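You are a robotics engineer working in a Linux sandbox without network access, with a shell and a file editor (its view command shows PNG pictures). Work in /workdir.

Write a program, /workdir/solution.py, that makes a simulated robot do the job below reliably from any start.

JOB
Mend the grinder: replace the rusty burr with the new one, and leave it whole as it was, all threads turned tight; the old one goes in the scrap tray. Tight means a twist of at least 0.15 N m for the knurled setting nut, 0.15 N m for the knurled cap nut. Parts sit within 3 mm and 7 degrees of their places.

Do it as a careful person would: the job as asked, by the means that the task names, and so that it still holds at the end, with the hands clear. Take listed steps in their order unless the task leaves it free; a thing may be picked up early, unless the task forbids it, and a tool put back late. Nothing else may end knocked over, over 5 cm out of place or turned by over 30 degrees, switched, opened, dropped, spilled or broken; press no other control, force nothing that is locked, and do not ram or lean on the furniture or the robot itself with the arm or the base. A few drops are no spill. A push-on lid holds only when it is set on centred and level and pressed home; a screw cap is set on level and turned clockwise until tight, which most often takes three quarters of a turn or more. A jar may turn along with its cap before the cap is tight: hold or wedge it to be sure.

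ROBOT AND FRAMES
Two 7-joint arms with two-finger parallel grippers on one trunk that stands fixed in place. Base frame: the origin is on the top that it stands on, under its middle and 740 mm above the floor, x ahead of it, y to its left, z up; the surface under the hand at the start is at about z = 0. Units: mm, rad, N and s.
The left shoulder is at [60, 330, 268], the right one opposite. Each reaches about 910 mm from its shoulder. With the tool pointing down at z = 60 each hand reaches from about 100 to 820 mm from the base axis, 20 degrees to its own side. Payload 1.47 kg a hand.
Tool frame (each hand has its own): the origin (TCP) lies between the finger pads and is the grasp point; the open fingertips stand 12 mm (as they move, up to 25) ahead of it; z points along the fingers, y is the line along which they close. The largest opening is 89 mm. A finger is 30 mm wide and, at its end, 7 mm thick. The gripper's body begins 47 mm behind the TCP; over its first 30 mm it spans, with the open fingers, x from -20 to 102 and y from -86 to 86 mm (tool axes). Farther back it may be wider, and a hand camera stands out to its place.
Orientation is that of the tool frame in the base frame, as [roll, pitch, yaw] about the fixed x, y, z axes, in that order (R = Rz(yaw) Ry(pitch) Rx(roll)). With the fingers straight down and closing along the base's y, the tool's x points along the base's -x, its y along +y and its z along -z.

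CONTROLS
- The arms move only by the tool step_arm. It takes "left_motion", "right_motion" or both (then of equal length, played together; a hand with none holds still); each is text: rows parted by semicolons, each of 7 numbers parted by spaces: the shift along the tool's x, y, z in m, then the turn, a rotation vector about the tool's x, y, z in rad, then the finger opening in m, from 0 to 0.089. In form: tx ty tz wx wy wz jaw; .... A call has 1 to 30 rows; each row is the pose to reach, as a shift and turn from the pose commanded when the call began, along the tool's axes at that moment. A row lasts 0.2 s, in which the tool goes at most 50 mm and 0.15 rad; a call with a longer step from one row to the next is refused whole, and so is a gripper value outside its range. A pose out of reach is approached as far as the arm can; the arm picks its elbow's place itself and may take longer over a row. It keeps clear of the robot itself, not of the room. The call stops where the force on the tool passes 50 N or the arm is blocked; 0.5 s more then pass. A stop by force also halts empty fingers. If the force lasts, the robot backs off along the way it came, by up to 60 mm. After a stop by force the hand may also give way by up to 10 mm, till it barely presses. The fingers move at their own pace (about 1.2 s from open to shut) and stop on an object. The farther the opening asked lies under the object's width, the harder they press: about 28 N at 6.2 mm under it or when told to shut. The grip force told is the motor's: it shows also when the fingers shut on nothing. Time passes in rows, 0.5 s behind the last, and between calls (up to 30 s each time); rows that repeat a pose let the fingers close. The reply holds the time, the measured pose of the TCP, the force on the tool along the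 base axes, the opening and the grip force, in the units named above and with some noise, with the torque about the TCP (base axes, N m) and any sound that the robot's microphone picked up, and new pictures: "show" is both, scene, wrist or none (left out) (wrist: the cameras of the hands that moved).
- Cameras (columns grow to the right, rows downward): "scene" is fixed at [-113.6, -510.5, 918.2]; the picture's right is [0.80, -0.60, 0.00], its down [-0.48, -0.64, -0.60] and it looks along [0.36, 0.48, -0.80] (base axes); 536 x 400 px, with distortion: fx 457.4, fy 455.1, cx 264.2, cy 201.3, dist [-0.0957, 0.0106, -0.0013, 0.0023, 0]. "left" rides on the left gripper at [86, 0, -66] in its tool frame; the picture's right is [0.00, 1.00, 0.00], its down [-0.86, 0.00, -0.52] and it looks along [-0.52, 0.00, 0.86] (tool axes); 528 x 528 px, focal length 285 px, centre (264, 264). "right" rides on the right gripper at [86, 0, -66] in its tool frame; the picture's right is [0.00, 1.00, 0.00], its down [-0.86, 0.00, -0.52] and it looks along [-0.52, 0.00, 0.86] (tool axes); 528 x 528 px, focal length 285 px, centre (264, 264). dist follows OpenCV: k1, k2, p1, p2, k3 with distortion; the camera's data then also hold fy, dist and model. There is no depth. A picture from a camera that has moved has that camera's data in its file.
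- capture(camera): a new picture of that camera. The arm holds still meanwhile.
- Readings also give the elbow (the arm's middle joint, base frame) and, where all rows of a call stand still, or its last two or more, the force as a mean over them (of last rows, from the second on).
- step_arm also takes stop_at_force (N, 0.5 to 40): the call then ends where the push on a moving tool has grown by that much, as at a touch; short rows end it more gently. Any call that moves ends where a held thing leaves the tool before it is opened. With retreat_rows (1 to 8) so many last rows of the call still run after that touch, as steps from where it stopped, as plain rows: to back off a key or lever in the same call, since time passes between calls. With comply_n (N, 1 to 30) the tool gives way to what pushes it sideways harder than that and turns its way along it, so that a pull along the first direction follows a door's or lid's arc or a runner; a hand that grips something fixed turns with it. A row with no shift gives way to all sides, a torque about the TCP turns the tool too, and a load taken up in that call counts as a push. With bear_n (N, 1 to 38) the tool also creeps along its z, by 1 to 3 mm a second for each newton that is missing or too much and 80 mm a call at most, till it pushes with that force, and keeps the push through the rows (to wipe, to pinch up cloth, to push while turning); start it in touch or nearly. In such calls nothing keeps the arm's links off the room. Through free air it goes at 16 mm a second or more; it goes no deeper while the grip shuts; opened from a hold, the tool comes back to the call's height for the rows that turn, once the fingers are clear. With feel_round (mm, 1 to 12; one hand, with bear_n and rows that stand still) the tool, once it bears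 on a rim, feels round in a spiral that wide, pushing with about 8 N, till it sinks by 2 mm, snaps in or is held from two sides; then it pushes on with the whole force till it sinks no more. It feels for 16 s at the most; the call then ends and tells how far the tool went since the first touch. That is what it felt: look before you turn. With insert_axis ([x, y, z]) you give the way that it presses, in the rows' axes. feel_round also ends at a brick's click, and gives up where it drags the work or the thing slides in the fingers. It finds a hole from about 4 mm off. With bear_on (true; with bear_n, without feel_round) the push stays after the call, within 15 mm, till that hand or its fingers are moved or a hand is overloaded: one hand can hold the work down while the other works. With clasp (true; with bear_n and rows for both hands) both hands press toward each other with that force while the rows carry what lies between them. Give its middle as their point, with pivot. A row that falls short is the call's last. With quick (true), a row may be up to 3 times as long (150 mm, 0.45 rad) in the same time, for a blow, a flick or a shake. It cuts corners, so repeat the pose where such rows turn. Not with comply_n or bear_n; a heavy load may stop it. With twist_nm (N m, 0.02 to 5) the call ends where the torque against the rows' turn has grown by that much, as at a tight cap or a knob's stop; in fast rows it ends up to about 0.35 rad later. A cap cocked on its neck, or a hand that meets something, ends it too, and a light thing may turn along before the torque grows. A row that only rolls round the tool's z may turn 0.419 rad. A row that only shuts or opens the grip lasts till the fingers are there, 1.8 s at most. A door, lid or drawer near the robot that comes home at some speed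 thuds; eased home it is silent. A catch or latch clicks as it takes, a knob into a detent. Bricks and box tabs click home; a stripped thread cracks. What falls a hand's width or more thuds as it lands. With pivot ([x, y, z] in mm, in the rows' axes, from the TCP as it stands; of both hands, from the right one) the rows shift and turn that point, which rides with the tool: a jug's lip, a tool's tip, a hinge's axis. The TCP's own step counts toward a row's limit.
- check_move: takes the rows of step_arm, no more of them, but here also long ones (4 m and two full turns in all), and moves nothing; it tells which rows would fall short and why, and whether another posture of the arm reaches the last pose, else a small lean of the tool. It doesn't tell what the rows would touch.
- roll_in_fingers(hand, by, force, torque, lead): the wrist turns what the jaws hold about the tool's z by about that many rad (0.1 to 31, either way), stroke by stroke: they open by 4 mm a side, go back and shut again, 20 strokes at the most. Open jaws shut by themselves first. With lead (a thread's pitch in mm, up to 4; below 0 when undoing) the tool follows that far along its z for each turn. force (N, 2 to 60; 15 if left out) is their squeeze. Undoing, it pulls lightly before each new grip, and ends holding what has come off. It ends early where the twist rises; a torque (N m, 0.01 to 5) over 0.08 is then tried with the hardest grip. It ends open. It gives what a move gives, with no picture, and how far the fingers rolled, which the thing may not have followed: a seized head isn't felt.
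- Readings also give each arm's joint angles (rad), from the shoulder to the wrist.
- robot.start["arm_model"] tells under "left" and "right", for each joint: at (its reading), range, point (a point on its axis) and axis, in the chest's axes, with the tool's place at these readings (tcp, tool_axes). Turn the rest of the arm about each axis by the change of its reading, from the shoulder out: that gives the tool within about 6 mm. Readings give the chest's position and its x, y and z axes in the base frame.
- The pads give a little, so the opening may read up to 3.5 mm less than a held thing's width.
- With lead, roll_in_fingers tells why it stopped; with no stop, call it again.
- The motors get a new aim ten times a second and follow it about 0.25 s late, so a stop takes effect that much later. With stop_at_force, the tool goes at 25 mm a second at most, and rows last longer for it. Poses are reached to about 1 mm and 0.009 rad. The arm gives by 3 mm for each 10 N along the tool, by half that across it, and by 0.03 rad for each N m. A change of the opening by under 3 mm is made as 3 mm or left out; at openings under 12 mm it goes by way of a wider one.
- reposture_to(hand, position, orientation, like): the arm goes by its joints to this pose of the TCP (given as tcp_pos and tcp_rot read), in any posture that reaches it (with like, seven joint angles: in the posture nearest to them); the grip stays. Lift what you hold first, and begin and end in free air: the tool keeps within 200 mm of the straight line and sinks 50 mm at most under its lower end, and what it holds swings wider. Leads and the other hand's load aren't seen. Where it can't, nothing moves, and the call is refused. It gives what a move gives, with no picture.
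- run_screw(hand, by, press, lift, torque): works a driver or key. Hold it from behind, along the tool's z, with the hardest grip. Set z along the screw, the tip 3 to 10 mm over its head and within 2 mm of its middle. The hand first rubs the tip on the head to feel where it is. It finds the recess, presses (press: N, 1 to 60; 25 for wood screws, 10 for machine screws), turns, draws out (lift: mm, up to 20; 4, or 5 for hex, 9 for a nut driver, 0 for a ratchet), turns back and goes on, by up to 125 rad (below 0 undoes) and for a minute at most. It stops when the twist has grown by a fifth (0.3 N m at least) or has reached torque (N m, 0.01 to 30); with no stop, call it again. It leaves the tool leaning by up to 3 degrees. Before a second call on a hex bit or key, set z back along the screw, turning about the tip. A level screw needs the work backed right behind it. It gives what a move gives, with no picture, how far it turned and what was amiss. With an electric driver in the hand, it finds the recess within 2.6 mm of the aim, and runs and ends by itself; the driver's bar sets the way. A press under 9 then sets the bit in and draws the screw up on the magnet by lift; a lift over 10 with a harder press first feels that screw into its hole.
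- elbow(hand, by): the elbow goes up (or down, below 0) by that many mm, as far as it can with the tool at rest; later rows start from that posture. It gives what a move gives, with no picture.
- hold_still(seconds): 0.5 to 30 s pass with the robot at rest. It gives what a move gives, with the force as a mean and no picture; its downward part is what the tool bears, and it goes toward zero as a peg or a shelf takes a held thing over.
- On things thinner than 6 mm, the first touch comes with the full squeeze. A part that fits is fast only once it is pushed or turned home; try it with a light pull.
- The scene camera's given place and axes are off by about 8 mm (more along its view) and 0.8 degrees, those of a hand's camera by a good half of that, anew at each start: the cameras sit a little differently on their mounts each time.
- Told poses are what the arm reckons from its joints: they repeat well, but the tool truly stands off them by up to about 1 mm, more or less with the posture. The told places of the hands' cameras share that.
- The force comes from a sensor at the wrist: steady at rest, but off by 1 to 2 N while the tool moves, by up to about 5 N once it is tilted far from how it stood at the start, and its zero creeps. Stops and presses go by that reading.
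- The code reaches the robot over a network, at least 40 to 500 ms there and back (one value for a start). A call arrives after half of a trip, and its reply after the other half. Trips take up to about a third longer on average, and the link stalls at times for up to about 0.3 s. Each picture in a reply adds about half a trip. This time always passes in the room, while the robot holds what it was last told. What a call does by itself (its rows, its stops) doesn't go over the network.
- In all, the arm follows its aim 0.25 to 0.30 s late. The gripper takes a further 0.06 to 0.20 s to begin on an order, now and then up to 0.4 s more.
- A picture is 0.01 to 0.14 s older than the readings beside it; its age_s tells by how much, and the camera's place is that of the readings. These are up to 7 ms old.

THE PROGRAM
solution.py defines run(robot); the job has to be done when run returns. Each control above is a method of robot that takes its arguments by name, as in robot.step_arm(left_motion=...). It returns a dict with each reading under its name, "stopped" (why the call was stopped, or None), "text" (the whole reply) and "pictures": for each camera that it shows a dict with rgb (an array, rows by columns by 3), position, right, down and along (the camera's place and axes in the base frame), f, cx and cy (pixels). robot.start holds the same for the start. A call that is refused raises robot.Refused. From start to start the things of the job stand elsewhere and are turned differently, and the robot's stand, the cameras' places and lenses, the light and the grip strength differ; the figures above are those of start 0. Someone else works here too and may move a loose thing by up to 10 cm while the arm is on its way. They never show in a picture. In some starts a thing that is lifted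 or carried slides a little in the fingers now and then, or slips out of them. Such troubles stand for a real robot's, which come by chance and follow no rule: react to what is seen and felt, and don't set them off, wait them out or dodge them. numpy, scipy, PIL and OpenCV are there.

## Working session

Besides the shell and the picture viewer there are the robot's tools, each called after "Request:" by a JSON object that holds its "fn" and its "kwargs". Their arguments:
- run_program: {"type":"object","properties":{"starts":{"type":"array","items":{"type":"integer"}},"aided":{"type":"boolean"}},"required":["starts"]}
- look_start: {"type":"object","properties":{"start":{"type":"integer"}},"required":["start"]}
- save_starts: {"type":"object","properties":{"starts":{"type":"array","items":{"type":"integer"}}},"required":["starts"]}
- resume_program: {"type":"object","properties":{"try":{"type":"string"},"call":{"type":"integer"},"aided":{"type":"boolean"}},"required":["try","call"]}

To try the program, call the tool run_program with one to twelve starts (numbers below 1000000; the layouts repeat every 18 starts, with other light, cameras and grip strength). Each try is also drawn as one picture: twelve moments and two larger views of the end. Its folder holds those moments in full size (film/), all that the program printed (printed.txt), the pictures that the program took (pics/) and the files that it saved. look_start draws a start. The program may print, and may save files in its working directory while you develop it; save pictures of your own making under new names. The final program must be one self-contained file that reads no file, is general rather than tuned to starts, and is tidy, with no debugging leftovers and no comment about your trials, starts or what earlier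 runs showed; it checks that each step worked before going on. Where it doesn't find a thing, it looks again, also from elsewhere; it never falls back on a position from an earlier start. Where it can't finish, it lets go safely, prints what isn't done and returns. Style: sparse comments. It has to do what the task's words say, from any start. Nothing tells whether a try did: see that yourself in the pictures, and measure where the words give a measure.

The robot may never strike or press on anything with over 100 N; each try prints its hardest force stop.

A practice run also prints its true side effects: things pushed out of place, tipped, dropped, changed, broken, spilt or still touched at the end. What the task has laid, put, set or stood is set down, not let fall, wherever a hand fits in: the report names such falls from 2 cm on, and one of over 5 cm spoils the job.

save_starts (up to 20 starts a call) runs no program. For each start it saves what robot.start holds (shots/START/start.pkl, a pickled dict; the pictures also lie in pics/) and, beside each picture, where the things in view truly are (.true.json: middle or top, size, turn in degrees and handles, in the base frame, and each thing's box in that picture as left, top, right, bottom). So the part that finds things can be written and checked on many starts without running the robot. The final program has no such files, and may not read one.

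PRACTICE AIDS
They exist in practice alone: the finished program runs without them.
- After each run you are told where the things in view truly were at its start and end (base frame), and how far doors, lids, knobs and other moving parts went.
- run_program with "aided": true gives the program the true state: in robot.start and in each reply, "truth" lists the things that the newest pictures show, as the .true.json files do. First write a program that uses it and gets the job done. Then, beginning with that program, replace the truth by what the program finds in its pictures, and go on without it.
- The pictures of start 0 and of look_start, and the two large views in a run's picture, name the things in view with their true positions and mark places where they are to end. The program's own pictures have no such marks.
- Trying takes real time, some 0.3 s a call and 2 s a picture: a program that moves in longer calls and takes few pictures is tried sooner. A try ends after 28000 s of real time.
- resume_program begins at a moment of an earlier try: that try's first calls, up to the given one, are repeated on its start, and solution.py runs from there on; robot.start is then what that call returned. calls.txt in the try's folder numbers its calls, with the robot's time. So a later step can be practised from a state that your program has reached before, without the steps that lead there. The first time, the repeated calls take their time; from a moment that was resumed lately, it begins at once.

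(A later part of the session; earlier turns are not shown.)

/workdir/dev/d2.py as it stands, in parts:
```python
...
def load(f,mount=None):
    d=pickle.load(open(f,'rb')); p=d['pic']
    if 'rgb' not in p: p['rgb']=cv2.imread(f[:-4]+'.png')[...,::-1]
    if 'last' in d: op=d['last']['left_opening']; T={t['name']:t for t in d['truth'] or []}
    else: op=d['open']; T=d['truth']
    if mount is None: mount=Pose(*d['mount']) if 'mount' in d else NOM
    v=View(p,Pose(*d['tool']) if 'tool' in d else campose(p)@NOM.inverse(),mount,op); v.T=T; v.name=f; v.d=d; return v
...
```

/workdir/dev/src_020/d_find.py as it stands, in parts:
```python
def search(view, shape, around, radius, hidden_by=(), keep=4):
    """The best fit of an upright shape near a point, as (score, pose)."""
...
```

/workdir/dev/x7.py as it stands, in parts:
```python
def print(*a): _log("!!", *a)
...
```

```bash
cd /workdir; sed -n 400,800p src/f_job.py; cat src/z_debug.py
```

```text
        part, pivot, before = hand.part, np.array([0, 0, 18.0]), view.tool @ hand.hold
        shifts = disc_of_shifts(10, 0.5)[:, [0, 2, 1]] @ view.tool.R.T
        trials, give = [], 0.003 if part is self.cap else 0.03     # a dome's outline does not show its tilt
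        for tilt in np.arange(-10, 11, 2) * give:
            pose = view.tool @ Pose(pivot - rot_y(tilt) @ pivot, rot_y(tilt)) @ hand.hold
            scores = view.scan(part.solids, pose, shifts, spacing=1.5) - 0.006 * np.linalg.norm(shifts, axis=1)
            trials.append((scores.max() - 0.3 * abs(tilt), Pose(pose.p + shifts[scores.argmax()], pose.R)))
        pose = max(trials, key=lambda trial: trial[0])[1]
        pose = refine([view], part.solids, pose, [1, 0.3, 1, 0.005, give, 0.05 * bool(part.shape.period)], view.tool)
        if view.score(part.solids, pose) < 0.3:
            return False
        sunk = before.p[2] - pose.p[2]
        if abs(sunk) < 2.5:
            # The camera judges distance less well than the height at the grip was known.
            ray = pose.place(part.points.mean(axis=0)) - view.camera.p
            pose = Pose(pose.p + 0.8 * sunk * ray / ray[2], pose.R)
        hand.hold = view.tool.inverse() @ pose
        askew = math.acos(min(1.0, (facing(0, part.lean) @ hand.hold.R)[2, 2]))
        return abs(sunk) < 5 and askew < (0.06 if part.pitch else 0.2)

    def rise(self, hand):
        """Go straight up, giving way where the held part binds on the shaft."""
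        for _ in range(5):
            if not hand.move(hand.high(hand.pose), step=5, stop_at_force=6):
                return
            hand.shift(0.15 * at(hand.force, 0) - 2 * UP)
        raise Setback("the hand could not rise freely")

    def take(self, part, to=None):
        """Get a part into a hand, standing, from wherever it is."""
        places = [] if to is None else [to]
        for _ in range(8):
            if self.hand.part is part:
                return self.hand
            if part in self.fitted:
                self.lift_off(self.use_hand(*places), part)
            elif part.lost:
                self.locate(part)
            elif part.pose.tilt > 0.3:
                self.stand_up(self.use_hand(part.pose.p), part)
            else:
                self.pick_up(self.use_hand(part.pose.p, *places), part)
        raise Setback(f"the {part.name} could not be taken")

    def pick_up(self, hand, part):
        before = part.pose
        axes = self.best_grip(hand, part, before, (0.6, 0.3, 0.0, -0.3, -0.6))
        if self.hemmed_in(hand, part, grip_pose(part, before.p, axes), part.width + 12):
            return self.sweep(hand, part)
        hand.jaw = part.width + 20
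        hand.travel(grip_pose(part, before.p + 45 * UP, axes))
        if self.spot(hand.look(), part, 14) and flat_distance(before.p, part.pose.p) < 6:
            self.grip(hand, part, part.pose, rot_z(part.pose.yaw - before.yaw) @ axes if part.shape.period else axes)
            hand.shift(15 * UP, step=8)
            if abs(lean_of(axes) - part.lean) > 0.01:
                self.park(hand)

    def stand_up(self, hand, part):
        """Tip a fallen part toward its foot; where there is no room for that, lay it somewhere else first."""
        pose, grips = part.pose, list(side_grips(part))
        least = min((tipping(part, grip)[0] for grip in grips), default=0.0)

        def cost(grip):
            gap = tipping(part, grip)[0] - least
            return 300 * gap + 30 * abs(lean_of(grip.R)) if gap < 0.25 else 350 + 150 * abs(lean_of(grip.R))

        goal = self.roomiest(hand, grips, part.shape.girth, part, cost)
        if self.hemmed_in(hand, part, goal, part.shape.girth):
            return self.sweep(hand, part)
        if cost(goal) < 350:
            lean, then = tipping(part, goal)[1], None
        else:
            lean = lean_of(goal.R)
            then = goal.inverse() @ min(grips, key=lambda grip: cost(grip) + abs(wrap(grip.yaw - goal.yaw)))
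        hand.jaw = part.shape.girth
        hand.travel(Pose(goal.p + (np.ptp(pose.place(part.points)[:, 2]) + 20) * UP, goal.R))
        part.lost = True
        self.close_in(hand, goal, 7.0)
        hand.shut_on(part, anyhow=True)
        hand.hold = hand.measured.inverse() @ pose
        hand.shift(15 * UP, step=8)
        tool = Pose(np.zeros(3), facing(0, lean))
        tool = Pose(-middle_of(part, tool @ hand.hold), tool.R)
        try:
            self.set_down(hand, self.parking(hand, tool, (-1.8, -1.5, -1.2, 1.2, 1.5, 1.8), then), 20.0)
        except Setback:
            if hand.part:
                self.set_down(hand, goal, 20.0)
            raise
        finally:
            part.lost = True

    def hemmed_in(self, hand, part, grip, opening):
        tried = any(flat_distance(pose.p, grip.p) < 30 for pose in hand.blocked)
        on_table = middle_of(part, part.pose)[2] < 20 and flat_distance(part.pose.p, self.tray.p) > 60
        return on_table and self.crowding(part)(grip.place(hand.points(opening))) > (60 if tried else 600)

    def sweep(self, hand, part):
        """Push a part along the table toward more room, with the fingers shut."""
        points, middle, crowding = part.pose.place(part.points), middle_of(part, part.pose), self.crowding(part)
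        options, stroke = [], upright([0, 75, 0])
        for heading, lean in product(np.arange(0, 2 * PI, PI / 18), (-0.9, -0.6, -0.3, 0.0, 0.3, 0.6)):
            R = facing(heading, lean)
            tip = middle + (((points - middle) @ R[:, 1]).min() - 13) * R[:, 1] + (3 + 15 * abs(math.sin(lean))) * UP
            options.append(Pose(tip - fingertip(0) * R[:, 2], R))

        def cost(pose):
            way, halfway = pose.R[:, 1], pose.place(hand.points(0.0) + stroke.p / 2)
            return (crowding(halfway) + sum(crowding(points + far * way) for far in (20, 45, 70)) / 3
                    - 3 * flat_distance(middle + 70 * way, self.grinder.p) + 50 * abs(lean_of(pose.R)))

        start = self.roomiest(hand, options, 0.0, part, cost, stroke)
        hand.jaw, part.lost = 0.0, True
        hand.travel(Pose(start.p + 45 * UP, start.R))
        hand.lower(start, 4, 5.0)
        hand.move(hand.pose @ stroke, step=4, stop_at_force=4)
        hand.shift(3 * UP - 8 * start.R[:, 1])
        part.pose = upright(at(hand.pose.place([0, 30, 25]), 0))

    def set_down(self, hand, goal, slack=12.0):
        """Lower the held part till it touches, near this pose of the tool, and let go."""
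        part = hand.part
        hand.travel(Pose(goal.p + 42 * UP, goal.R))
        touched = hand.shift(-32 * UP, step=5, stop_at_force=3) or hand.shift(-18 * UP, step=2, stop_at_force=3)
        if not touched or hand.measured.p[2] > goal.p[2] + slack:
            self.table.bare &= ~self.table.disc(hand.held.p, 30)
            raise Setback(f"the {part.name} did not meet the surface where it should")
        hand.let_go()
        hand.shift(-48 * hand.pose.R[:, 2])

    def stand_on(self, hand, foot, heading):
        """Stand the held part on a point, and see that it stays there."""
        part = hand.part
        hand.travel(hand.pose_for(foot + 42 * UP, heading))
        self.check_hold(hand, hand.look())
        self.set_down(hand, hand.pose_for(foot, heading))
        part.pose = upright(at(part.pose.p, foot[2]), part.pose.yaw)
        if not self.spot(hand.look(), part, 10):
            raise Setback(f"the {part.name} does not stand where it was put")

    def park(self, hand):
        goal = self.parking(hand, hand.pose_for(np.zeros(3), 0.0), np.arange(-2.0, 2.1, 0.5))
        self.stand_on(hand, at((goal @ hand.hold).p, 0), goal.yaw)

    # ------------------------------------------------------------ taking apart

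    def take_off(self, part):
        if part is self.old_burr:
            self.scrap(self.take(part, self.tray.p))
        else:
            self.park(self.take(part))

    def hover(self, hand, part, axes):
        """Look at the grinder from above it, ready to go down on a part; gives the view."""
        hand.jaw = part.width + 20
        hand.travel(grip_pose(part, at(self.grinder.p, CLEAR_HEIGHT + 3 - part.tip), axes))
        view = hand.look()
        self.check_grinder(view, part)
        return view

    def lift_off(self, hand, part):
        before = self.grinder @ part.seated
        axes = self.best_grip(hand, part, before)
        view = self.hover(hand, part, axes)
        height = self.on_grinder(view, part) or part.seat
        if height < part.seat + 4 and not part.pitch:
            height = part.seat
        if part.shape.period:
            self.note_yaw(view, part)
            axes = rot_z(wrap(self.grinder.yaw + part.yaw - before.yaw, PI)) @ axes
        if part.pitch:
            hand.spin(-hand.STROKE - hand.roll)
            axes = facing(hand.pose.yaw)
        try:
            self.grip(hand, part, self.grinder @ upright(height * UP, part.yaw), axes)
        except Setback:
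            if self.on_grinder(view, part) is None:
                self.fitted.remove(part)
                part.pose, part.lost = self.grinder, True
            raise
        if part.pitch:
            self.unscrew(hand, part)
        self.fitted.remove(part)
        part.lost = False
        try:
            self.rise(hand)
        except Setback:
            if hand.part:
                self.fitted.append(part)
            raise

    def unscrew(self, hand, part):
        for _ in range(12):
            angle = hand.STROKE - hand.roll
            level = hand.pose.p[2] + part.pitch * angle / (2 * PI)
            hand.spin(angle, level + 1 - hand.pose.p[2], rest=3)
            if not self.threaded(hand):
                return
            hand.regrip(at(self.grinder.p, level), -hand.STROKE)
        raise Setback(f"the {part.name} did not come free")

    def threaded(self, hand):
        """Pull lightly to feel whether the nut is held by its thread."""
        start = hand.measured.p[2]
        for _ in range(5):
            if hand.force[2] - hand.tare[2] < -2.0:
                return True
            if hand.measured.p[2] > start + 2.5:
                return False
            hand.shift(1.2 * UP, rest=3)
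        return True

    def scrap(self, hand):
        part = hand.part
        for twist, z in ((0.0, 260), (1.3, 300), (-1.3, 300), (0.0, 310)):
            heading = hand.bearing(self.tray.p) + twist
            hand.travel(hand.high(Pose(upright(self.tray.p, heading).place([50, 0, z]), facing(heading, part.lean))))
            tray = find_patch(hand.look(), "red", 26, (110, 130))
            if tray:
                break
        else:
            raise Setback("the scrap tray was not found")
        self.tray, foot = tray, tray.place(TRAY_FLOOR * UP)
        self.stand_on(hand, foot, heading_of(self.best_grip(hand, part, upright(foot))))
        if part.pose.p[2] != TRAY_FLOOR or flat_distance(part.pose.p, tray.p) > 35:
            raise Setback("the rusty burr is not in the tray")

    # ------------------------------------------------------------ putting together

    def put_on(self, part):
        if part.pose is None:
            self.find_spare(part)
        if self.hand.part is part:
            self.park(self.hand)    # after a setback it needs a fresh grip
        hand = self.take(part)
        self.slip_on(hand, part)
        if part.pitch:
            self.screw_on(hand, part, tight=part is not self.cap)
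        else:
            self.fitted.append(part)
        hand.release()
        self.verify(hand, part)

    def find_spare(self, part):
        hand = self.use_hand(self.mat.p)
        hand.jaw = 89.0
        part.pose = upright(at(self.mat.p, MAT_TOP))
        self.spot(self.look_down(hand, self.mat.p, 150), part, 60)

    def verify(self, hand, part):
        """See that a part sits at its height and is turned as it was."""
        view = hand.look()
        self.check_grinder(view, part)
        height = self.on_grinder(view, part)
        if height is None:
            view = self.hover(hand, part, facing(hand.bearing(self.grinder.p), part.lean))
            height = self.on_grinder(view, part)
        if height is None or abs(height - part.seat) > (6 if part is self.crank else 3):
            raise Setback(f"the {part.name} does not sit in its place")
        if part.shape.period:
            self.note_yaw(view, part)
            if abs(wrap(part.yaw - part.home_yaw - part.drag, part.shape.period)) > 0.07:
                raise Setback(f"the {part.name} is not turned as it was")

    def slip_on(self, hand, part):
        """Lower the held part over the shaft till it rests on its seat or on the start of its thread."""
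        if part.shape.period:
            part.yaw = part.home_yaw + part.drag
            heading = hand.heading_for(self.grinder.yaw + part.yaw)
        else:
            heading = heading_of(self.best_grip(hand, part, self.grinder @ part.seated))
        hand.travel(hand.pose_for(at(self.grinder.p, CLEAR_HEIGHT), heading))
        view = hand.look()
        if not self.check_hold(hand, view):
            raise Setback(f"the {part.name} did not sit well in the fingers")
        self.check_grinder(view)
        if part.shape.period:
            heading = hand.heading_for(self.grinder.yaw + part.yaw)
        if part.pitch:
            hand.spin(hand.STROKE - hand.roll)
            heading = hand.pose.yaw
        rest, entry = part.seat + part.thread, SHAFT_TOP - (50 if part is self.hopper else 0)
        level, offset = entry + 4, np.zeros(3)
        for attempt in range(12):
            hand.move(hand.pose_for(at(self.grinder.p + offset, level), heading), rest=3)
            if level > entry:
                hand.tare = hand.force
            hand.shift((rest - 6 - level) * UP, step=3, stop_at_force=4 if level > entry else 7)
            if hand.held.p[2] < min(rest + 4, entry - 1.7):
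                return
            level, push = hand.held.p[2] + 3, at(hand.force - hand.tare, 0)
            hand.shift(3 * UP)
            if level < entry:
                offset = at(hand.held.p - self.grinder.p, 0) + 0.12 * push + rot_z(2.4 * attempt) @ [1 + 0.15 * attempt, 0, 0]
            elif np.linalg.norm(push) > 0.7 and np.linalg.norm(offset) < 2.5:
                offset = offset + push / np.linalg.norm(push)
            else:
                offset = rot_z(2.4 * attempt) @ [1.5 + 0.12 * attempt, 0, 0]
        raise Setback(f"the {part.name} did not go over the shaft")

    def screw_on(self, hand, part, tight):
        about = at(hand.hold.p, 0)
        for stroke in range(14):
            angle, rate = hand.STROKE + hand.roll, 0.25 if stroke < 5 and not hand.held.p[2] < part.seat + 1.5 else 0.1
            firm = hand.spin(-angle, -part.pitch * angle / (2 * PI), rate, about, twist_nm=0.1)
            level = hand.pose.p[2]
            if part not in self.fitted:
                if not firm and not self.threaded(hand):
                    raise Setback(f"the thread of the {part.name} did not catch")
                self.fitted.append(part)
            if firm and (not tight or self.twist_home(hand)):
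                if hand.held.p[2] > part.seat + 3.5:
                    raise Setback(f"the {part.name} binds before it is down")
                return
            hand.regrip(at(self.grinder.p, level), hand.STROKE)
            about = np.zeros(3)
        raise Setback(f"the {part.name} did not tighten")

    def twist_home(self, hand):
        """Turn in small steps, reading the twist at rest; where the fingers slip, a little less has to do."""
        most = 0.0
        for _ in range(16):
            if most > TIGHT or hand.roll < -hand.STROKE - 0.15:
                break
            hand.spin(-0.05, rest=2)
            most = max(most, hand.torque[2])
        return most > 0.7 * TIGHT

    def crank_error(self, hand):
        heading = self.grinder.yaw + self.crank.home_yaw
        heading += PI * (abs(wrap(heading - hand.bearing(self.grinder.p))) > PI / 2)
        self.note_yaw(self.hover(hand, self.cap, facing(heading)), self.crank)
        return wrap(self.crank.yaw - self.crank.home_yaw)

    def grip_cap(self, hand, roll):
        self.hover(hand, self.cap, facing(hand.pose.yaw))
        hand.spin(roll - hand.roll)
        self.grip(hand, self.cap, self.grinder @ self.cap.seated, facing(hand.pose.yaw))

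    def line_up(self, crank):
        """Where the crank stands askew, ease the cap nut and shut the fingers round the knob's place."""
        hand = self.use_hand()
        while self.corrections < 5 and not -0.035 < self.crank_error(hand) < 0.065:
            self.corrections += 1
            home = self.grinder @ upright(crank.seat * UP, crank.home_yaw + 0.035)
            grips = [grip_pose(crank, home.place([72, 0, 17]), facing(home.yaw + side)) for side in (0, PI)]
            grip = self.roomiest(hand, grips, 60.0)
            self.grip_cap(hand, min(hand.roll, 1.5))
            hand.spin(1.0, 0.2, 0.1, rest=1)
            hand.release()
            hand.jaw = 80.0
            hand.travel(hand.high(grip))
            self.close_in(hand, grip)
            hand.set_jaw(24.0)
            hand.set_jaw(45.0)
            self.grip_cap(hand, hand.STROKE)
            self.screw_on(hand, self.cap, tight=False)
            hand.release()

    def tighten(self, cap):
        hand = self.use_hand()
        self.grip_cap(hand, hand.STROKE)
        self.screw_on(hand, cap, tight=True)
        hand.release()
        self.verify(hand, cap)
        if abs(self.crank_error(hand)) > 0.08:
            if self.corrections < 3:
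                self.plan += [(self.line_up, self.crank), (self.tighten, cap)]
            else:
                print("Not done: the crank is not turned as it was")


def run(robot):
    repair = Repair(robot)
    try:
        repair.run()
    except Setback:
        print("Not done:", ", ".join(f"{step.__name__.replace('_', ' ')} the {part.name}" for step, part in repair.plan))
    repair.leave()

# ---- development hooks
import pickle as _pk, traceback as _tb, functools as _ft
np.set_printoptions(suppress=True, precision=1, linewidth=250)
_LOG = open("log.txt", "w"); _S = dict(n=0, t=0.0, calls=0, truth={}, depth=0, step='')
_NAMES = {"hopper": "brass hopper", "crank": "grinder crank", "setting nut": "knurled setting nut", "cap nut": "knurled cap nut"}
def _log(*a):
    _LOG.write("%4d %6.1f " % (_S['calls'], _S['t']) + " ".join(str(x) for x in a) + "\n"); _LOG.flush()
_print = print
def print(*a):
    _log("!!", *a); _print("c%d t%.0f" % (_S['calls'], _S['t']), _S['step'], *a)
def _P(P): return "%s y%.1f t%.1f" % (P.p, math.degrees(P.yaw), math.degrees(P.tilt))
def _T(name):
    t = _S['truth'].get(_NAMES.get(name, name))
    return "TRUE[%s y%s t%s z%s]" % (t['centre'][:2], t['yaw'], t['tilt'], t['foot_top_z']) if t else ""
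class _Robot:
    def __init__(s, r): s.r = r; s.start = r.start; s.Refused = r.Refused
    def __getattr__(s, k):
        def call(**kw):
            _S['calls'] += 1
            r = getattr(s.r, k)(**kw); _S['t'] = r.get('clock', _S['t']); _S['reply'] = r
            if k == 'capture': _S['truth'] = {t['name']: t for t in r.get('truth') or []}
            if k == 'check_move' and 'fall short' in r['text']: _log('check', r['text'][:130])
            if k in ('elbow', 'reposture_to'): _log(k, kw['hand'], r[kw['hand'] + '_joint angles'], r['stopped'] or '')
            if k == 'step_arm':
                h = 'left' if 'left_motion' in kw else 'right'; rows = kw[h + '_motion'].split(';'); l = np.array(rows[-1].split(), float)
                st = (r['stopped'] or '').replace('the force on the tool changed by as much as was asked', 'touch').replace("; the commanded pose now lies on the row's line, as far along as the tool got", '')
                _log("   mv", h[0], len(rows), l[:3] * 1000, "%.2f" % l[5], "->", r[h + '_tcp_pos'], "q[%s]" % " ".join("%.2f" % q for q in r[h + '_joint angles']), "F", np.array(r.get(h + '_mean force', r[h + '_ft_force'])), "Tz", r[h + '_torque'][2], "o", r[h + '_opening'], st[:250],
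                     *([x for x in r['text'].split('\n') if 'ound' in x or 'heard' in x or 'microphone' in x][:1]))
            return r
        return call
_look = Hand.look
def _look2(self):
    v = _look(self); _S['n'] += 1; name = "%03d_%s" % (_S['n'], self.name[0]); p = _S['reply']['pictures'][self.name]
    _pk.dump({'pic': {k: x for k, x in p.items() if k != 'rgb'}, 'truth': _S['truth'], 'tool': tuple(v.tool), 'mount': tuple(self.mount), 'open': self.opening, 'step': _S['step'],
              'part': self.part and self.part.name, 'hold': self.hold and tuple(self.hold), 'grinder': _S['job'].grinder and tuple(_S['job'].grinder), 'fitted': [(q.name, q.yaw) for q in _S['job'].fitted],
              'loose': [(q.name, tuple(q.pose)) for q in _S['job'].loose(None)], 'bare': np.packbits(_S['job'].table.bare), 'tray': _S['job'].tray and tuple(_S['job'].tray), 'mat': _S['job'].mat and tuple(_S['job'].mat)}, open(name + '.pkl', 'wb'))
    cv2.imwrite(name + '.png', p['rgb'][..., ::-1]); _log("look", name, v.tool.p); return v
Hand.look = _look2
def _trace(owner, name, after=None):
    f = getattr(owner, name) if owner else globals()[name]
    @_ft.wraps(f)
    def g(*a, **k):
        if not after:
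            label = name + " " + " ".join(x.name for x in a if isinstance(x, Part)); _log("==", label)
            if name in ('take_off', 'put_on', 'line_up', 'tighten'): _S['step'] = label
        r = f(*a, **k)
        if after: _log(name, after(r, *a))
        return r
    setattr(owner, name, g) if owner else globals().__setitem__(name, g)
for _n in "take_off put_on pick_up stand_on lift_off unscrew slip_on screw_on scrap back_off sweep stand_up locate inspect verify plan_search leave line_up tighten".split(): _trace(Repair, _n)
_trace(None, 'search', lambda r, v, sh, ar, rad, *a: "r%d %.2f %s" % (rad, r[0], _P(r[1])))
_trace(None, 'guesses', lambda r, v, p, pl, *a: "n%d " % len(pl) + " | ".join("%.2f %s t%.0f" % (x[0], middle_of(p, x[1])[:2].round(), math.degrees(x[1].tilt)) for x in r[:3]) + " " + _T(p.name))
_trace(Repair, 'inspect', lambda r, s, p, pl: "%s %s %s mid %s %s" % (p.name, r, _P(p.pose), middle_of(p, p.pose), _T(p.name)))
_trace(Repair, 'calibrate', lambda r, s, h: "%s mount %s %s grinder %s %s" % (h.name, h.mount.p - h.told_mount.p, np.degrees(turn_between(h.told_mount.R, h.mount.R)), _P(s.grinder), _T('hand grinder')))
_trace(Repair, 'check_grinder', lambda r, s, v, *a: "%s %s" % (_P(s.grinder), _T('hand grinder')))
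_trace(Repair, 'on_grinder', lambda r, s, v, p: "%s %s %s" % (p.name, r, _T(p.name)))
_trace(Repair, 'note_yaw', lambda r, s, v, p: "%s %.1f %s" % (p.name, math.degrees(wrap(p.yaw + s.grinder.yaw)), _T(p.name)))
_trace(Repair, 'spot', lambda r, s, v, p, *a: "%s %s %s %s" % (p.name, r, _P(p.pose), _T(p.name)))
_trace(Repair, 'roomiest', lambda r, s, h, o, *a: '%s n%d %s tw %.1f lean %.1f' % (h.name, len(o), r.p, wrap(r.yaw - h.bearing(r.p)), lean_of(r.R)))
_trace(Repair, 'check_hold', lambda r, s, h, v: "%s %s hold %s %.2f world %s %s" % (h.part.name, r, h.hold.p, v.score(h.part.solids, v.tool @ h.hold), _P(v.tool @ h.hold), _T(h.part.name)))
_trace(Repair, 'parking', lambda r, s, h, *a: "%s %s tw %.1f crowd %.0f" % (h.part.name, r.p, wrap(r.yaw - h.bearing(r.p)), s.crowding(h.part)(r.place(h.points(40)))))
_trace(Repair, 'best_grip', lambda r, s, h, p, f, *a: "%s %s tw %.1f lean %.2f crowd %.0f" % (h.name, p.name, wrap(heading_of(r) - h.bearing(f.p)), lean_of(r), s.crowding(p)(grip_pose(p, f.p, r).place(h.points(p.width + 12)))))
_init = Repair.__init__
def _init2(self, robot): _S['job'] = self; _init(self, robot)
Repair.__init__ = _init2
_run = run
def run(robot):
    try: _run(_Robot(robot))
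    except Exception:
        _log(_tb.format_exc()); _print(_tb.format_exc()[-500:])
    _print("end t%.0f calls %d" % (_S['t'], _S['calls']))
```

```bash
cd /workdir; cat dev/g.sh dev/ed.py dev/d2.py dev/x7.py dev/x6.py dev/t14.py dev/drops.py
```

```text
g () 
{ 
    dev/lg.sh $1 $2 $3 "${4:-.}" 400 | grep -vE "^ *[0-9]+ [0-9.]+ (check |look)" | sed -E 's/^ *([0-9]+) [0-9.]+ /\1 /; s/ Tz [-0-9.]+//; s/mv ([lr]) /\1/; s/ -> /→/' | cut -c1-${5:-130}
}
def sub(f,a,b,n=1):
    s=open(f).read(); assert s.count(a)>=1,(f,a); assert n is None or s.count(a)==n,(f,a,s.count(a)); open(f,'w').write(s.replace(a,b))
def between(f,a,b,new):
    s=open(f).read(); i=s.index(a); j=s.index(b,i+1) if b else len(s); open(f,'w').write(s[:i]+new+s[j:])
A,B,C,D,H,J,Z=['src/'+x+'.py' for x in 'a_geo b_parts c_view d_find e_hand f_job z_debug'.split()]
import pickle,glob,os,sys,time
for f in sorted(glob.glob('src/[a-y]_*.py')): exec(compile(open(f).read(),f,'exec'))
np.set_printoptions(suppress=True,precision=2,linewidth=200)
NOM=Pose(np.array([86.5,0,-66.2]),np.c_[[0,1,0],[-0.8558,0,-0.5173],[-0.5173,0,0.8558]])
def campose(p):
    R=np.c_[p['right'],p['down'],p['along']]; u,_,v=np.linalg.svd(R); return Pose(np.array(p['position'],float),u@v)
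def load(f,mount=None):
    d=pickle.load(open(f,'rb')); p=d['pic']
    if 'rgb' not in p: p['rgb']=cv2.imread(f[:-4]+'.png')[...,::-1]
    if 'last' in d: op=d['last']['left_opening']; T={t['name']:t for t in d['truth'] or []}
    else: op=d['open']; T=d['truth']
    if mount is None: mount=Pose(*d['mount']) if 'mount' in d else NOM
    v=View(p,Pose(*d['tool']) if 'tool' in d else campose(p)@NOM.inverse(),mount,op); v.T=T; v.name=f; v.d=d; return v
def overlay(v,items,sc=3,half=None,gain=None):
    g=gain or 170/np.percentile(v.rgb,80)
    im=cv2.resize(np.clip(255*(v.rgb[...,::-1]*g/255)**0.7,0,255).astype(np.uint8),None,fx=sc,fy=sc,interpolation=cv2.INTER_CUBIC)
    P=[]
    for it in items:
        _,px,_=v.edges(it[0],it[1],1.5,it[2] if len(it)>2 else ()); P.append(px)
        for q in px: cv2.circle(im,tuple(int(x) for x in (q+0.5)*sc),1,(0,255,0),-1)
    if half:
        P=np.vstack(P); c=((P.min(0)+P.max(0))/2*sc).astype(int); im=cv2.getRectSubPix(im,(2*half,2*half),(float(c[0]),float(c[1])))
    return im
def sheet(ims,cols,out):
    while len(ims)%cols: ims=ims+[ims[0]*0]
    cv2.imwrite(out,np.vstack([np.hstack(ims[i:i+cols]) for i in range(0,len(ims),cols)]))
class FakeRobot:
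    start=pickle.load(open('shots/0/start.pkl','rb'))
def job(v):
    J=Repair(FakeRobot()); d=v.d; P={p.name:p for p in J.parts+[J.new_burr]}; J.P=P
    J.grinder=Pose(*d['grinder']); J.fitted=[P[n] for n,_ in d['fitted']]
    for n,y in d['fitted']: P[n].yaw=y
    for n,q in d['loose']: P[n].pose=Pose(*q)
    J.table.bare=np.unpackbits(d['bare'])[:180*320].reshape(180,320)>0; J.tray=Pose(*d['tray']); J.mat=Pose(*d['mat']); return J
def print(*a): _log("!!", *a)
_drops={}; _slip_on=Repair.slip_on
def _slip_on2(self,hand,part):
    if _drops.get(part.name,0)>=1 or part.name not in _which: return _slip_on(self,hand,part)
    _drops[part.name]=1
    off=rot_z(_rng.uniform(0,7))@[_rng.uniform(5,85),0,0]
    hand.travel(hand.pose_for(at(self.grinder.p+off,CLEAR_HEIGHT),hand.bearing(self.grinder.p)+_rng.uniform(-1,1)))
    part.pose,part.lost=upright(at(hand.held.p,0)),True; hand.part=None; hand.set_jaw(60.0); hand.robot.hold_still(seconds=2)
    _log('DROP',part.name,1,off)
    raise Setback('dropped')
Repair.slip_on=_slip_on2
_run0=_run
def _run(robot):
    global _rng,_which
    _rng=np.random.default_rng(int(robot.start['pictures']['left']['rgb'].sum()))
    _which=['new burr','spacer sleeve']+list(_rng.choice(['hopper','setting nut','crank','cap nut'],2,replace=False))
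    _run0(robot); _print(_which,[(s.__name__,p.name) for s,p in _S['job'].plan[:1]])
_p2=print
def print(*a): _log("!!", *a)
_drops={}; _slip_on=Repair.slip_on; _N={'hopper':2,'new burr':2,'crank':2}
def _slip_on2(self,hand,part):
    if _drops.get(part.name,0)>=_N.get(part.name,1): return _slip_on(self,hand,part)
    _drops[part.name]=_drops.get(part.name,0)+1
    h=_rng.uniform(60,140); hand.shift(h*UP)
    try: hand.move(Pose(hand.pose.p,hand.pose.R@turn([_rng.uniform(-0.25,0.25),_rng.uniform(-0.4,0.4),0])),stop_at_force=5,step=5)
    except Setback: pass
    part.pose,part.lost=upright(at(hand.held.p,0)),True; hand.part=None; hand.set_jaw(60.0); hand.robot.hold_still(seconds=2)
    _log('DROP',part.name,_drops[part.name],part.pose.p,round(h))
    raise Setback('dropped')
Repair.slip_on=_slip_on2
_run0=_run
def _run(robot):
    global _rng
    _rng=np.random.default_rng(int(robot.start['pictures']['left']['rgb'].sum()))
    _run0(robot); _print([(s.__name__,p.name) for s,p in _S['job'].plan[:1]])
exec(open('dev/d2.py').read())
import re
NM={"hopper": "brass hopper", "crank": "grinder crank", "setting nut": "knurled setting nut", "cap nut": "knurled cap nut"}
def views_of(run,name,c0,c1=1e9):
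    out=[]
    for l in open(f'runs/{run}/log.txt'):
        m=re.match(r'\s*(\d+)\s+\S+ look (\S+)',l)
        if m and c0<=int(m[1])<=c1:
            d=pickle.load(open(f'runs/{run}/{m[2]}.pkl','rb')); t=d['truth'].get(NM.get(name,name))
            if t: out.append((f'runs/{run}/{m[2]}.pkl',np.array(t['centre']),d))
    return out
def crop(v,p,size=90,px=256,mask=None):
    c=v.project(p); half=size/2*v.f/np.linalg.norm(p-v.camera.p)
    g=170/np.percentile(v.rgb,80); im=np.clip(255*(v.rgb[...,::-1]*g/255)**0.7,0,255).astype(np.uint8) if mask is None else np.dstack([mask*255]*3).astype(np.uint8)
    s=px/2/half; M=np.array([[s,0,px/2-s*c[0]],[0,s,px/2-s*c[1]]]); im=cv2.warpAffine(im,M,(px,px),flags=cv2.INTER_CUBIC)
    cv2.putText(im,v.name[-9:-4],(3,14),0,0.45,(0,255,0)); return im
if __name__=='__main__' and len(sys.argv)>1:
    ims=[]
    for a in sys.argv[1:]:
        run,name,c0=a.split(':'); vs=views_of(run,name,int(c0)); 
        pick=[vs[0]]+sorted(vs[1:],key=lambda x:np.linalg.norm(x[2]['tool'][0]-x[1]))[:2]
        for f,p,d in pick:
            v=load(f); ims.append(crop(v,p,120))
    sheet(ims,6,'v/a.png')
import sys,re,glob,collections
for d in sorted(glob.glob(f'runs/{sys.argv[1]}_start*')):
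    L=open(d+'/log.txt').read().split('\n'); cur=None; out=[]
    for l in L:
        m=re.match(r'\s*(\d+)\s+([\d.]+) (.*)',l)
        if not m: continue
        c,t,s=int(m[1]),float(m[2]),m[3]
        if s.startswith('DROP'):
            cur=dict(c=c,t=t,name=s.split()[1][:5],true='',ev='',end=t); out.append(cur); continue
        if not cur: continue
        if s.startswith('== take_off') or s.startswith('== put_on'):
            if cur['name'] not in s: cur=None; continue
        cur['end']=t
        m=re.search(r'TRUE\[\[([-\d.]+), ([-\d.]+)\] y\S+ t(\d+) z\[([-\d.]+)',s)
        if m and not cur['true'] and (s.startswith('guesses') or s.startswith('inspect')): cur['true']='(%d,%d) t%s z%d'%(float(m[1]),float(m[2]),m[3],float(m[4]))
        if s.startswith('inspect'): cur['ev']+='I' if ' True ' in s else 'i'
        if s.startswith('== locate'): cur['ev']+=' L'
        if s.startswith('== stand_up'): cur['ev']+='U'
        if s.startswith('== pick_up'): cur['ev']+='P'
        if s.startswith('== sweep'): cur['ev']+='W'
        if s.startswith('== lift_off'): cur['ev']+='O'
        if s.startswith('== plan_search'): cur['ev']+=' DIG'
        if s.startswith('!!') and 'dropped' not in s: cur['ev']+='!'+('F' if '50 N' in s else 'm' if 'met some' in s else 'c' if 'not close' in s else 'r' if 'reach' in s or 'short' in s else 's' if 'surface' in s else 'l' if 'left the' in s else 'N' if 'not found' in s else 'o')
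        if s.startswith('FAIL'): cur['ev']+=' FAIL'
    print(d[9:])
    for o in out: print('  c%d %s %s %ds%s'%(o['c'],o['name'],o['true'],o['end']-o['t'],o['ev'][:90]))
```

```bash
cd /workdir; python3 - <<'P'
import pickle,numpy as np
s=pickle.load(open('shots/0/start.pkl','rb'))
m=s['arm_model']
for h in ('left','right'):
    print(h); 
    for k,v in m[h].items(): print(' ',k,np.round(np.array(v),3).tolist())
P
python3 - <<'P'
import re,glob,numpy as np
for d in sorted(glob.glob('/workdir/runs/02[15]_start*')):
    Q={'l':[],'r':[]}
    for l in open(d+'/log.txt'):
        m=re.search(r'^\s*(\d+).* mv ([lr]) .*-> \[(.*?)\] q\[(.*?)\]',l)
        if m: Q[m[2]].append([int(m[1])]+list(map(float,m[4].split())))
    out=d[14:]
    for h in 'lr':
        q=np.array(Q[h])
        if len(q): out+='  %s q1 %.1f..%.1f q2 %.1f..%.1f q3 %.1f..%.1f'%(h,q[:,1].min(),q[:,1].max(),q[:,2].min(),q[:,2].max(),q[:,3].min(),q[:,3].max())
    print(out)
P
```

```text
left
  at [0.642, -0.061, 0.103, 1.618, 0.005, 1.584, -2.396]
  range [[-3.054, 3.054], [-2.025, 2.059], [-3.054, 3.054], [-0.052, 3.159], [-3.054, 3.054], [-1.658, 3.107], [-3.054, 3.054]]
  point [[60.0, 330.0, 0.0], [60.0, 330.0, 0.0], [45.8, 340.6, 292.5], [84.3, 305.1, 295.7], [335.1, 73.4, 377.7], [335.1, 73.4, 377.7], [391.1, 22.0, 280.7]]
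  axis [[0.0, 0.0, -1.0], [0.599, 0.801, 0.0], [0.048, -0.036, -0.998], [0.678, 0.736, 0.006], [-0.735, 0.678, -0.013], [0.678, 0.735, 0.001], [-0.001, -0.001, 1.0]]
021_start26  l q1 -1.4..1.0 q2 -1.1..0.7 q3 -0.5..2.5  r q1 -0.4..1.1 q2 -1.1..-0.2 q3 -0.5..0.8
021_start27  l q1 -0.7..1.9 q2 -0.9..0.7 q3 -1.2..0.6  r q1 0.5..0.7 q2 -0.9..0.0 q3 -0.6..0.1
021_start28  l q1 -1.1..0.9 q2 -0.8..0.8 q3 -0.5..0.9  r q1 -1.1..1.1 q2 -1.0..0.5 q3 -0.6..2.0
021_start29  l q1 -0.0..1.9 q2 -0.9..0.7 q3 -0.6..0.8  r q1 0.4..0.7 q2 -0.8..0.0 q3 -0.5..0.1
021_start30  l q1 0.4..1.7 q2 -1.0..0.7 q3 -0.7..0.7  r q1 0.2..0.8 q2 -0.8..-0.2 q3 -0.4..0.4
021_start31  l q1 -0.9..1.7 q2 -1.2..0.6 q3 -0.8..0.8  r q1 0.4..0.9 q2 -0.8..-0.1 q3 -0.5..0.3
021_start32  l q1 -0.1..1.3 q2 -0.9..0.6 q3 -0.6..1.2  r q1 -1.0..0.7 q2 -1.1..0.0 q3 -0.4..0.6
021_start33  l q1 0.3..1.3 q2 -0.9..0.7 q3 -0.6..1.1  r q1 -0.9..0.8 q2 -1.2..-0.2 q3 -0.5..0.7
021_start34  l q1 0.7..1.5 q2 -0.7..0.5 q3 -0.2..0.6  r q1 -1.1..0.0 q2 -0.7..-0.4 q3 -0.3..0.6
021_start35  l q1 -0.7..1.3 q2 -1.0..0.9 q3 -0.6..1.9  r q1 -0.9..0.6 q2 -1.2..-0.2 q3 -0.4..0.6
021_start36  l q1 0.2..1.1 q2 -0.8..0.7 q3 -0.5..0.8  r q1 -1.0..0.9 q2 -1.2..-0.2 q3 -0.5..0.8
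021_start37  l q1 -0.9..1.2 q2 -0.8..0.7 q3 -0.5..0.8  r q1 0.5..0.7 q2 -0.9..0.0 q3 -0.6..0.1
025_start1  l q1 -0.7..1.4 q2 -1.2..0.8 q3 -0.8..1.0  r q1 -0.9..0.8 q2 -1.5..0.2 q3 -0.6..1.0
025_start10  l q1 -0.6..1.3 q2 -1.3..0.7 q3 -0.6..0.9  r q1 -0.6..0.7 q2 -1.2..0.4 q3 -0.6..0.9
025_start13  l q1 -2.2..1.8 q2 -1.4..1.8 q3 -0.6..2.9  r q1 -0.2..1.7 q2 -1.7..0.9 q3 -0.9..1.2
025_start16  l q1 -2.4..1.5 q2 -1.2..1.4 q3 -0.6..2.7  r q1 -0.9..1.6 q2 -1.8..0.6 q3 -0.6..0.7
025_start17  l q1 -2.9..1.9 q2 -1.4..1.4 q3 -0.8..2.8  r q1 -1.0..2.6 q2 -2.0..0.7 q3 -2.8..1.9
025_start3  l q1 -2.4..1.9 q2 -1.4..1.6 q3 -0.8..3.0  r q1 -0.9..0.8 q2 -1.4..-0.0 q3 -0.7..0.6
025_start8  l q1 -1.8..1.3 q2 -1.1..1.5 q3 -0.5..2.9  r q1 -0.3..1.3 q2 -1.1..-0.1 q3 -0.6..0.8Traceback (most recent call last):
    return bound(*args, **kwds)
numpy._core._exceptions._UFuncOutputCastingError: Cannot cast ufunc 'multiply' output from dtype('float64') to dtype('bool') with casting rule 'same_kind'

During handling of the above exception, another exception occurred:

Traceback (most recent call last):
  File "<stdin>", line 6, in <module>
numpy._core._exceptions._UFuncOutputCastingError: Cannot cast ufunc 'multiply' output from dtype('float64') to dtype('bool') with casting rule 'same_kind'
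```

```bash
cd /workdir; python3 - <<'P'
import pickle,numpy as np
s=pickle.load(open('shots/0/start.pkl','rb'))
m=s['arm_model']
for k,v in m['left'].items():
    if k not in('at','range','point','axis'): print(k,v)
for k,v in m['right'].items(): print(k,v)
import re,glob
for d in ['021_start26','025_start8','025_start3','025_start16']:
    prev=None; n=0; hist=[]
    print(d)
    for l in open('runs/'+d+'/log.txt'):
        m=re.search(r'^\s*(\d+).* mv l .*-> \[(.*?)\] q\[(.*?)\]',l)
        m2=re.search(r'^\s*(\d+).* (elbow|reposture_to) left \[(.*?)\](.*)',l)
        if m: q=list(map(float,m[3].split())); t='%s mv %s %s'%(m[1],m[2],m[3])
        elif m2: q=list(map(float,m2[3].split(','))); t='%s %s %s %s'%(m2[1],m2[2],m2[3],m2[4][:30])
        else: continue
        hist.append(t)
        if prev and (q[2]>1.7)!=(prev[2]>1.7) and n<3:
            n+=1; print('\n'.join('   '+h for h in hist[-4:])); print()
        prev=q
P
```

```text
slides [False, False, False, False, False, False, False]
tcp [391.2, 22.1, 130.9]
tool_axes [[-1.0, -0.0015, -0.0007], [-0.0015, 1.0, 0.0009], [0.0007, 0.0009, -1.0]]
at [1.32523, -1.06587, -0.58486, 2.09998, -0.55048, 1.96402, -2.35759]
range [[-3.05433, 3.05433], [-2.02458, 2.05949], [-3.05433, 3.05433], [-0.05236, 3.15905], [-3.05433, 3.05433], [-1.65806, 3.10669], [-3.05433, 3.05433]]
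point [[60.0, -330.0, 0.0], [60.0, -330.0, 0.0], [-2.3, -578.8, 141.8], [30.9, -565.3, 180.1], [265.6, -389.2, 373.1], [265.6, -389.2, 373.1], [319.6, -335.4, 276.3]]
axis [[0.0, 0.0, 1.0], [-0.97, 0.2431, 0.0], [-0.2128, -0.849, 0.4837], [-0.7439, 0.4617, 0.4832], [0.6543, 0.6504, 0.3858], [-0.7052, 0.709, 0.0007], [0.0016, 0.0025, -1.0]]
slides [False, False, False, False, False, False, False]
tcp [319.8, -335.0, 126.5]
tool_axes [[-1.0, 0.0013, -0.0015], [0.0013, 1.0, 0.0025], [0.0016, 0.0025, -1.0]]
021_start26
   293 mv 202.0, -197.4, 42.8 0.78 0.59 0.58 1.91 -0.46 0.77 0.31
   295 mv 202.3, -197.9, 234.0 0.69 0.32 0.72 1.70 -0.22 1.20 0.16
   296 mv 202.0, -199.0, 233.5 0.38 0.50 1.15 1.68 -0.48 1.27 -2.13
   297 mv 193.0, -77.6, 233.8 -0.58 0.40 1.97 2.15 -0.39 1.18 -2.19

   297 mv 193.0, -77.6, 233.8 -0.58 0.40 1.97 2.15 -0.39 1.18 -2.19
   299 mv 194.5, -76.8, 213.3 -0.56 0.39 1.92 2.20 -0.40 1.12 -2.19
   300 mv 194.5, -77.0, 154.1 -0.41 0.30 1.71 2.29 -0.37 0.93 -2.23
   301 mv 194.5, -77.6, 141.8 -0.35 0.28 1.64 2.31 -0.37 0.88 -2.23

   300 mv 194.5, -77.0, 154.1 -0.41 0.30 1.71 2.29 -0.37 0.93 -2.23
   301 mv 194.5, -77.6, 141.8 -0.35 0.28 1.64 2.31 -0.37 0.88 -2.23
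   302 mv 194.5, -77.7, 141.8 -0.35 0.28 1.64 2.31 -0.37 0.88 -2.23
   303 mv 194.0, -77.4, 232.4 -0.59 0.40 1.97 2.16 -0.41 1.17 -2.18

025_start8
   532 mv 128.2, -103.8, 232.9 0.27 -0.23 1.07 2.14 0.23 1.12 -1.08
   533 mv 128.4, -104.0, 232.8 -0.21 -0.81 1.29 2.08 0.78 1.40 1.59
   534 mv 339.2, -118.1, 231.8 -1.00 -0.70 1.67 1.75 0.71 1.37 1.32
   535 mv 338.9, -117.6, 133.2 -1.04 -0.79 1.81 1.89 0.85 1.18 1.24

   534 mv 339.2, -118.1, 231.8 -1.00 -0.70 1.67 1.75 0.71 1.37 1.32
   535 mv 338.9, -117.6, 133.2 -1.04 -0.79 1.81 1.89 0.85 1.18 1.24
   536 mv 338.7, -117.6, 103.6 -1.07 -0.83 1.87 1.92 0.90 1.12 1.22
   539 mv 338.4, -117.4, 232.8 -0.99 -0.70 1.66 1.75 0.71 1.37 1.31

   535 mv 338.9, -117.6, 133.2 -1.04 -0.79 1.81 1.89 0.85 1.18 1.24
   536 mv 338.7, -117.6, 103.6 -1.07 -0.83 1.87 1.92 0.90 1.12 1.22
   539 mv 338.4, -117.4, 232.8 -0.99 -0.70 1.66 1.75 0.71 1.37 1.31
   540 mv 338.7, -117.5, 232.5 -1.29 -0.30 2.20 1.78 0.27 1.19 -1.69

025_start3
   336 mv 207.2, -164.1, 251.3 -0.56 -0.64 1.41 2.02 1.11 1.34 1.45
   338 mv 206.5, -162.8, 230.1 -0.57 -0.65 1.45 2.06 1.14 1.30 1.42
   339 mv 206.7, -163.3, 170.1 -0.65 -0.69 1.59 2.13 1.25 1.21 1.33
   340 mv 206.9, -163.4, 125.1 -0.73 -0.72 1.72 2.15 1.34 1.15 1.25

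   339 mv 206.7, -163.3, 170.1 -0.65 -0.69 1.59 2.13 1.25 1.21 1.33
   340 mv 206.9, -163.4, 125.1 -0.73 -0.72 1.72 2.15 1.34 1.15 1.25
   341 mv 206.8, -162.6, 125.1 -0.72 -0.72 1.71 2.16 1.34 1.15 1.25
   342 mv 206.5, -163.1, 236.7 -0.56 -0.63 1.44 2.05 1.12 1.29 1.44

   341 mv 206.8, -162.6, 125.1 -0.72 -0.72 1.71 2.16 1.34 1.15 1.25
   342 mv 206.5, -163.1, 236.7 -0.56 -0.63 1.44 2.05 1.12 1.29 1.44
   344 elbow -0.452, -0.209, 1.525, 2.093, 0.749, 0.979, 1.646  
   346 mv 351.1, 38.5, 233.4 -1.04 0.55 2.00 2.21 -0.53 1.23 0.43

025_start16
   300 mv 177.1, 5.9, 232.4 -0.03 -0.90 0.97 2.39 0.71 1.42 1.47
   301 mv 225.2, -106.2, 232.2 -0.50 -0.68 1.42 2.00 0.69 1.33 1.58
   302 mv 224.7, -106.1, 133.7 -0.60 -0.73 1.64 2.14 0.83 1.11 1.51
   303 mv 225.2, -105.6, 104.7 -0.64 -0.75 1.72 2.16 0.88 1.06 1.49

   301 mv 225.2, -106.2, 232.2 -0.50 -0.68 1.42 2.00 0.69 1.33 1.58
   302 mv 224.7, -106.1, 133.7 -0.60 -0.73 1.64 2.14 0.83 1.11 1.51
   303 mv 225.2, -105.6, 104.7 -0.64 -0.75 1.72 2.16 0.88 1.06 1.49
   306 mv 225.3, -106.2, 232.1 -0.49 -0.66 1.42 2.00 0.68 1.32 1.59

   324 mv 239.3, -56.5, 29.7 -0.29 1.27 1.25 2.03 -0.54 1.13 -1.74
   325 mv 239.3, -56.5, 29.7 -0.29 1.27 1.25 2.03 -0.54 1.13 -1.74
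   326 mv 273.4, -50.6, 63.3 -0.32 1.24 1.30 1.95 -0.49 1.24 -1.77
   328 mv 226.5, -58.6, 233.9 -1.09 0.24 2.32 2.19 -0.19 1.12 0.16
```

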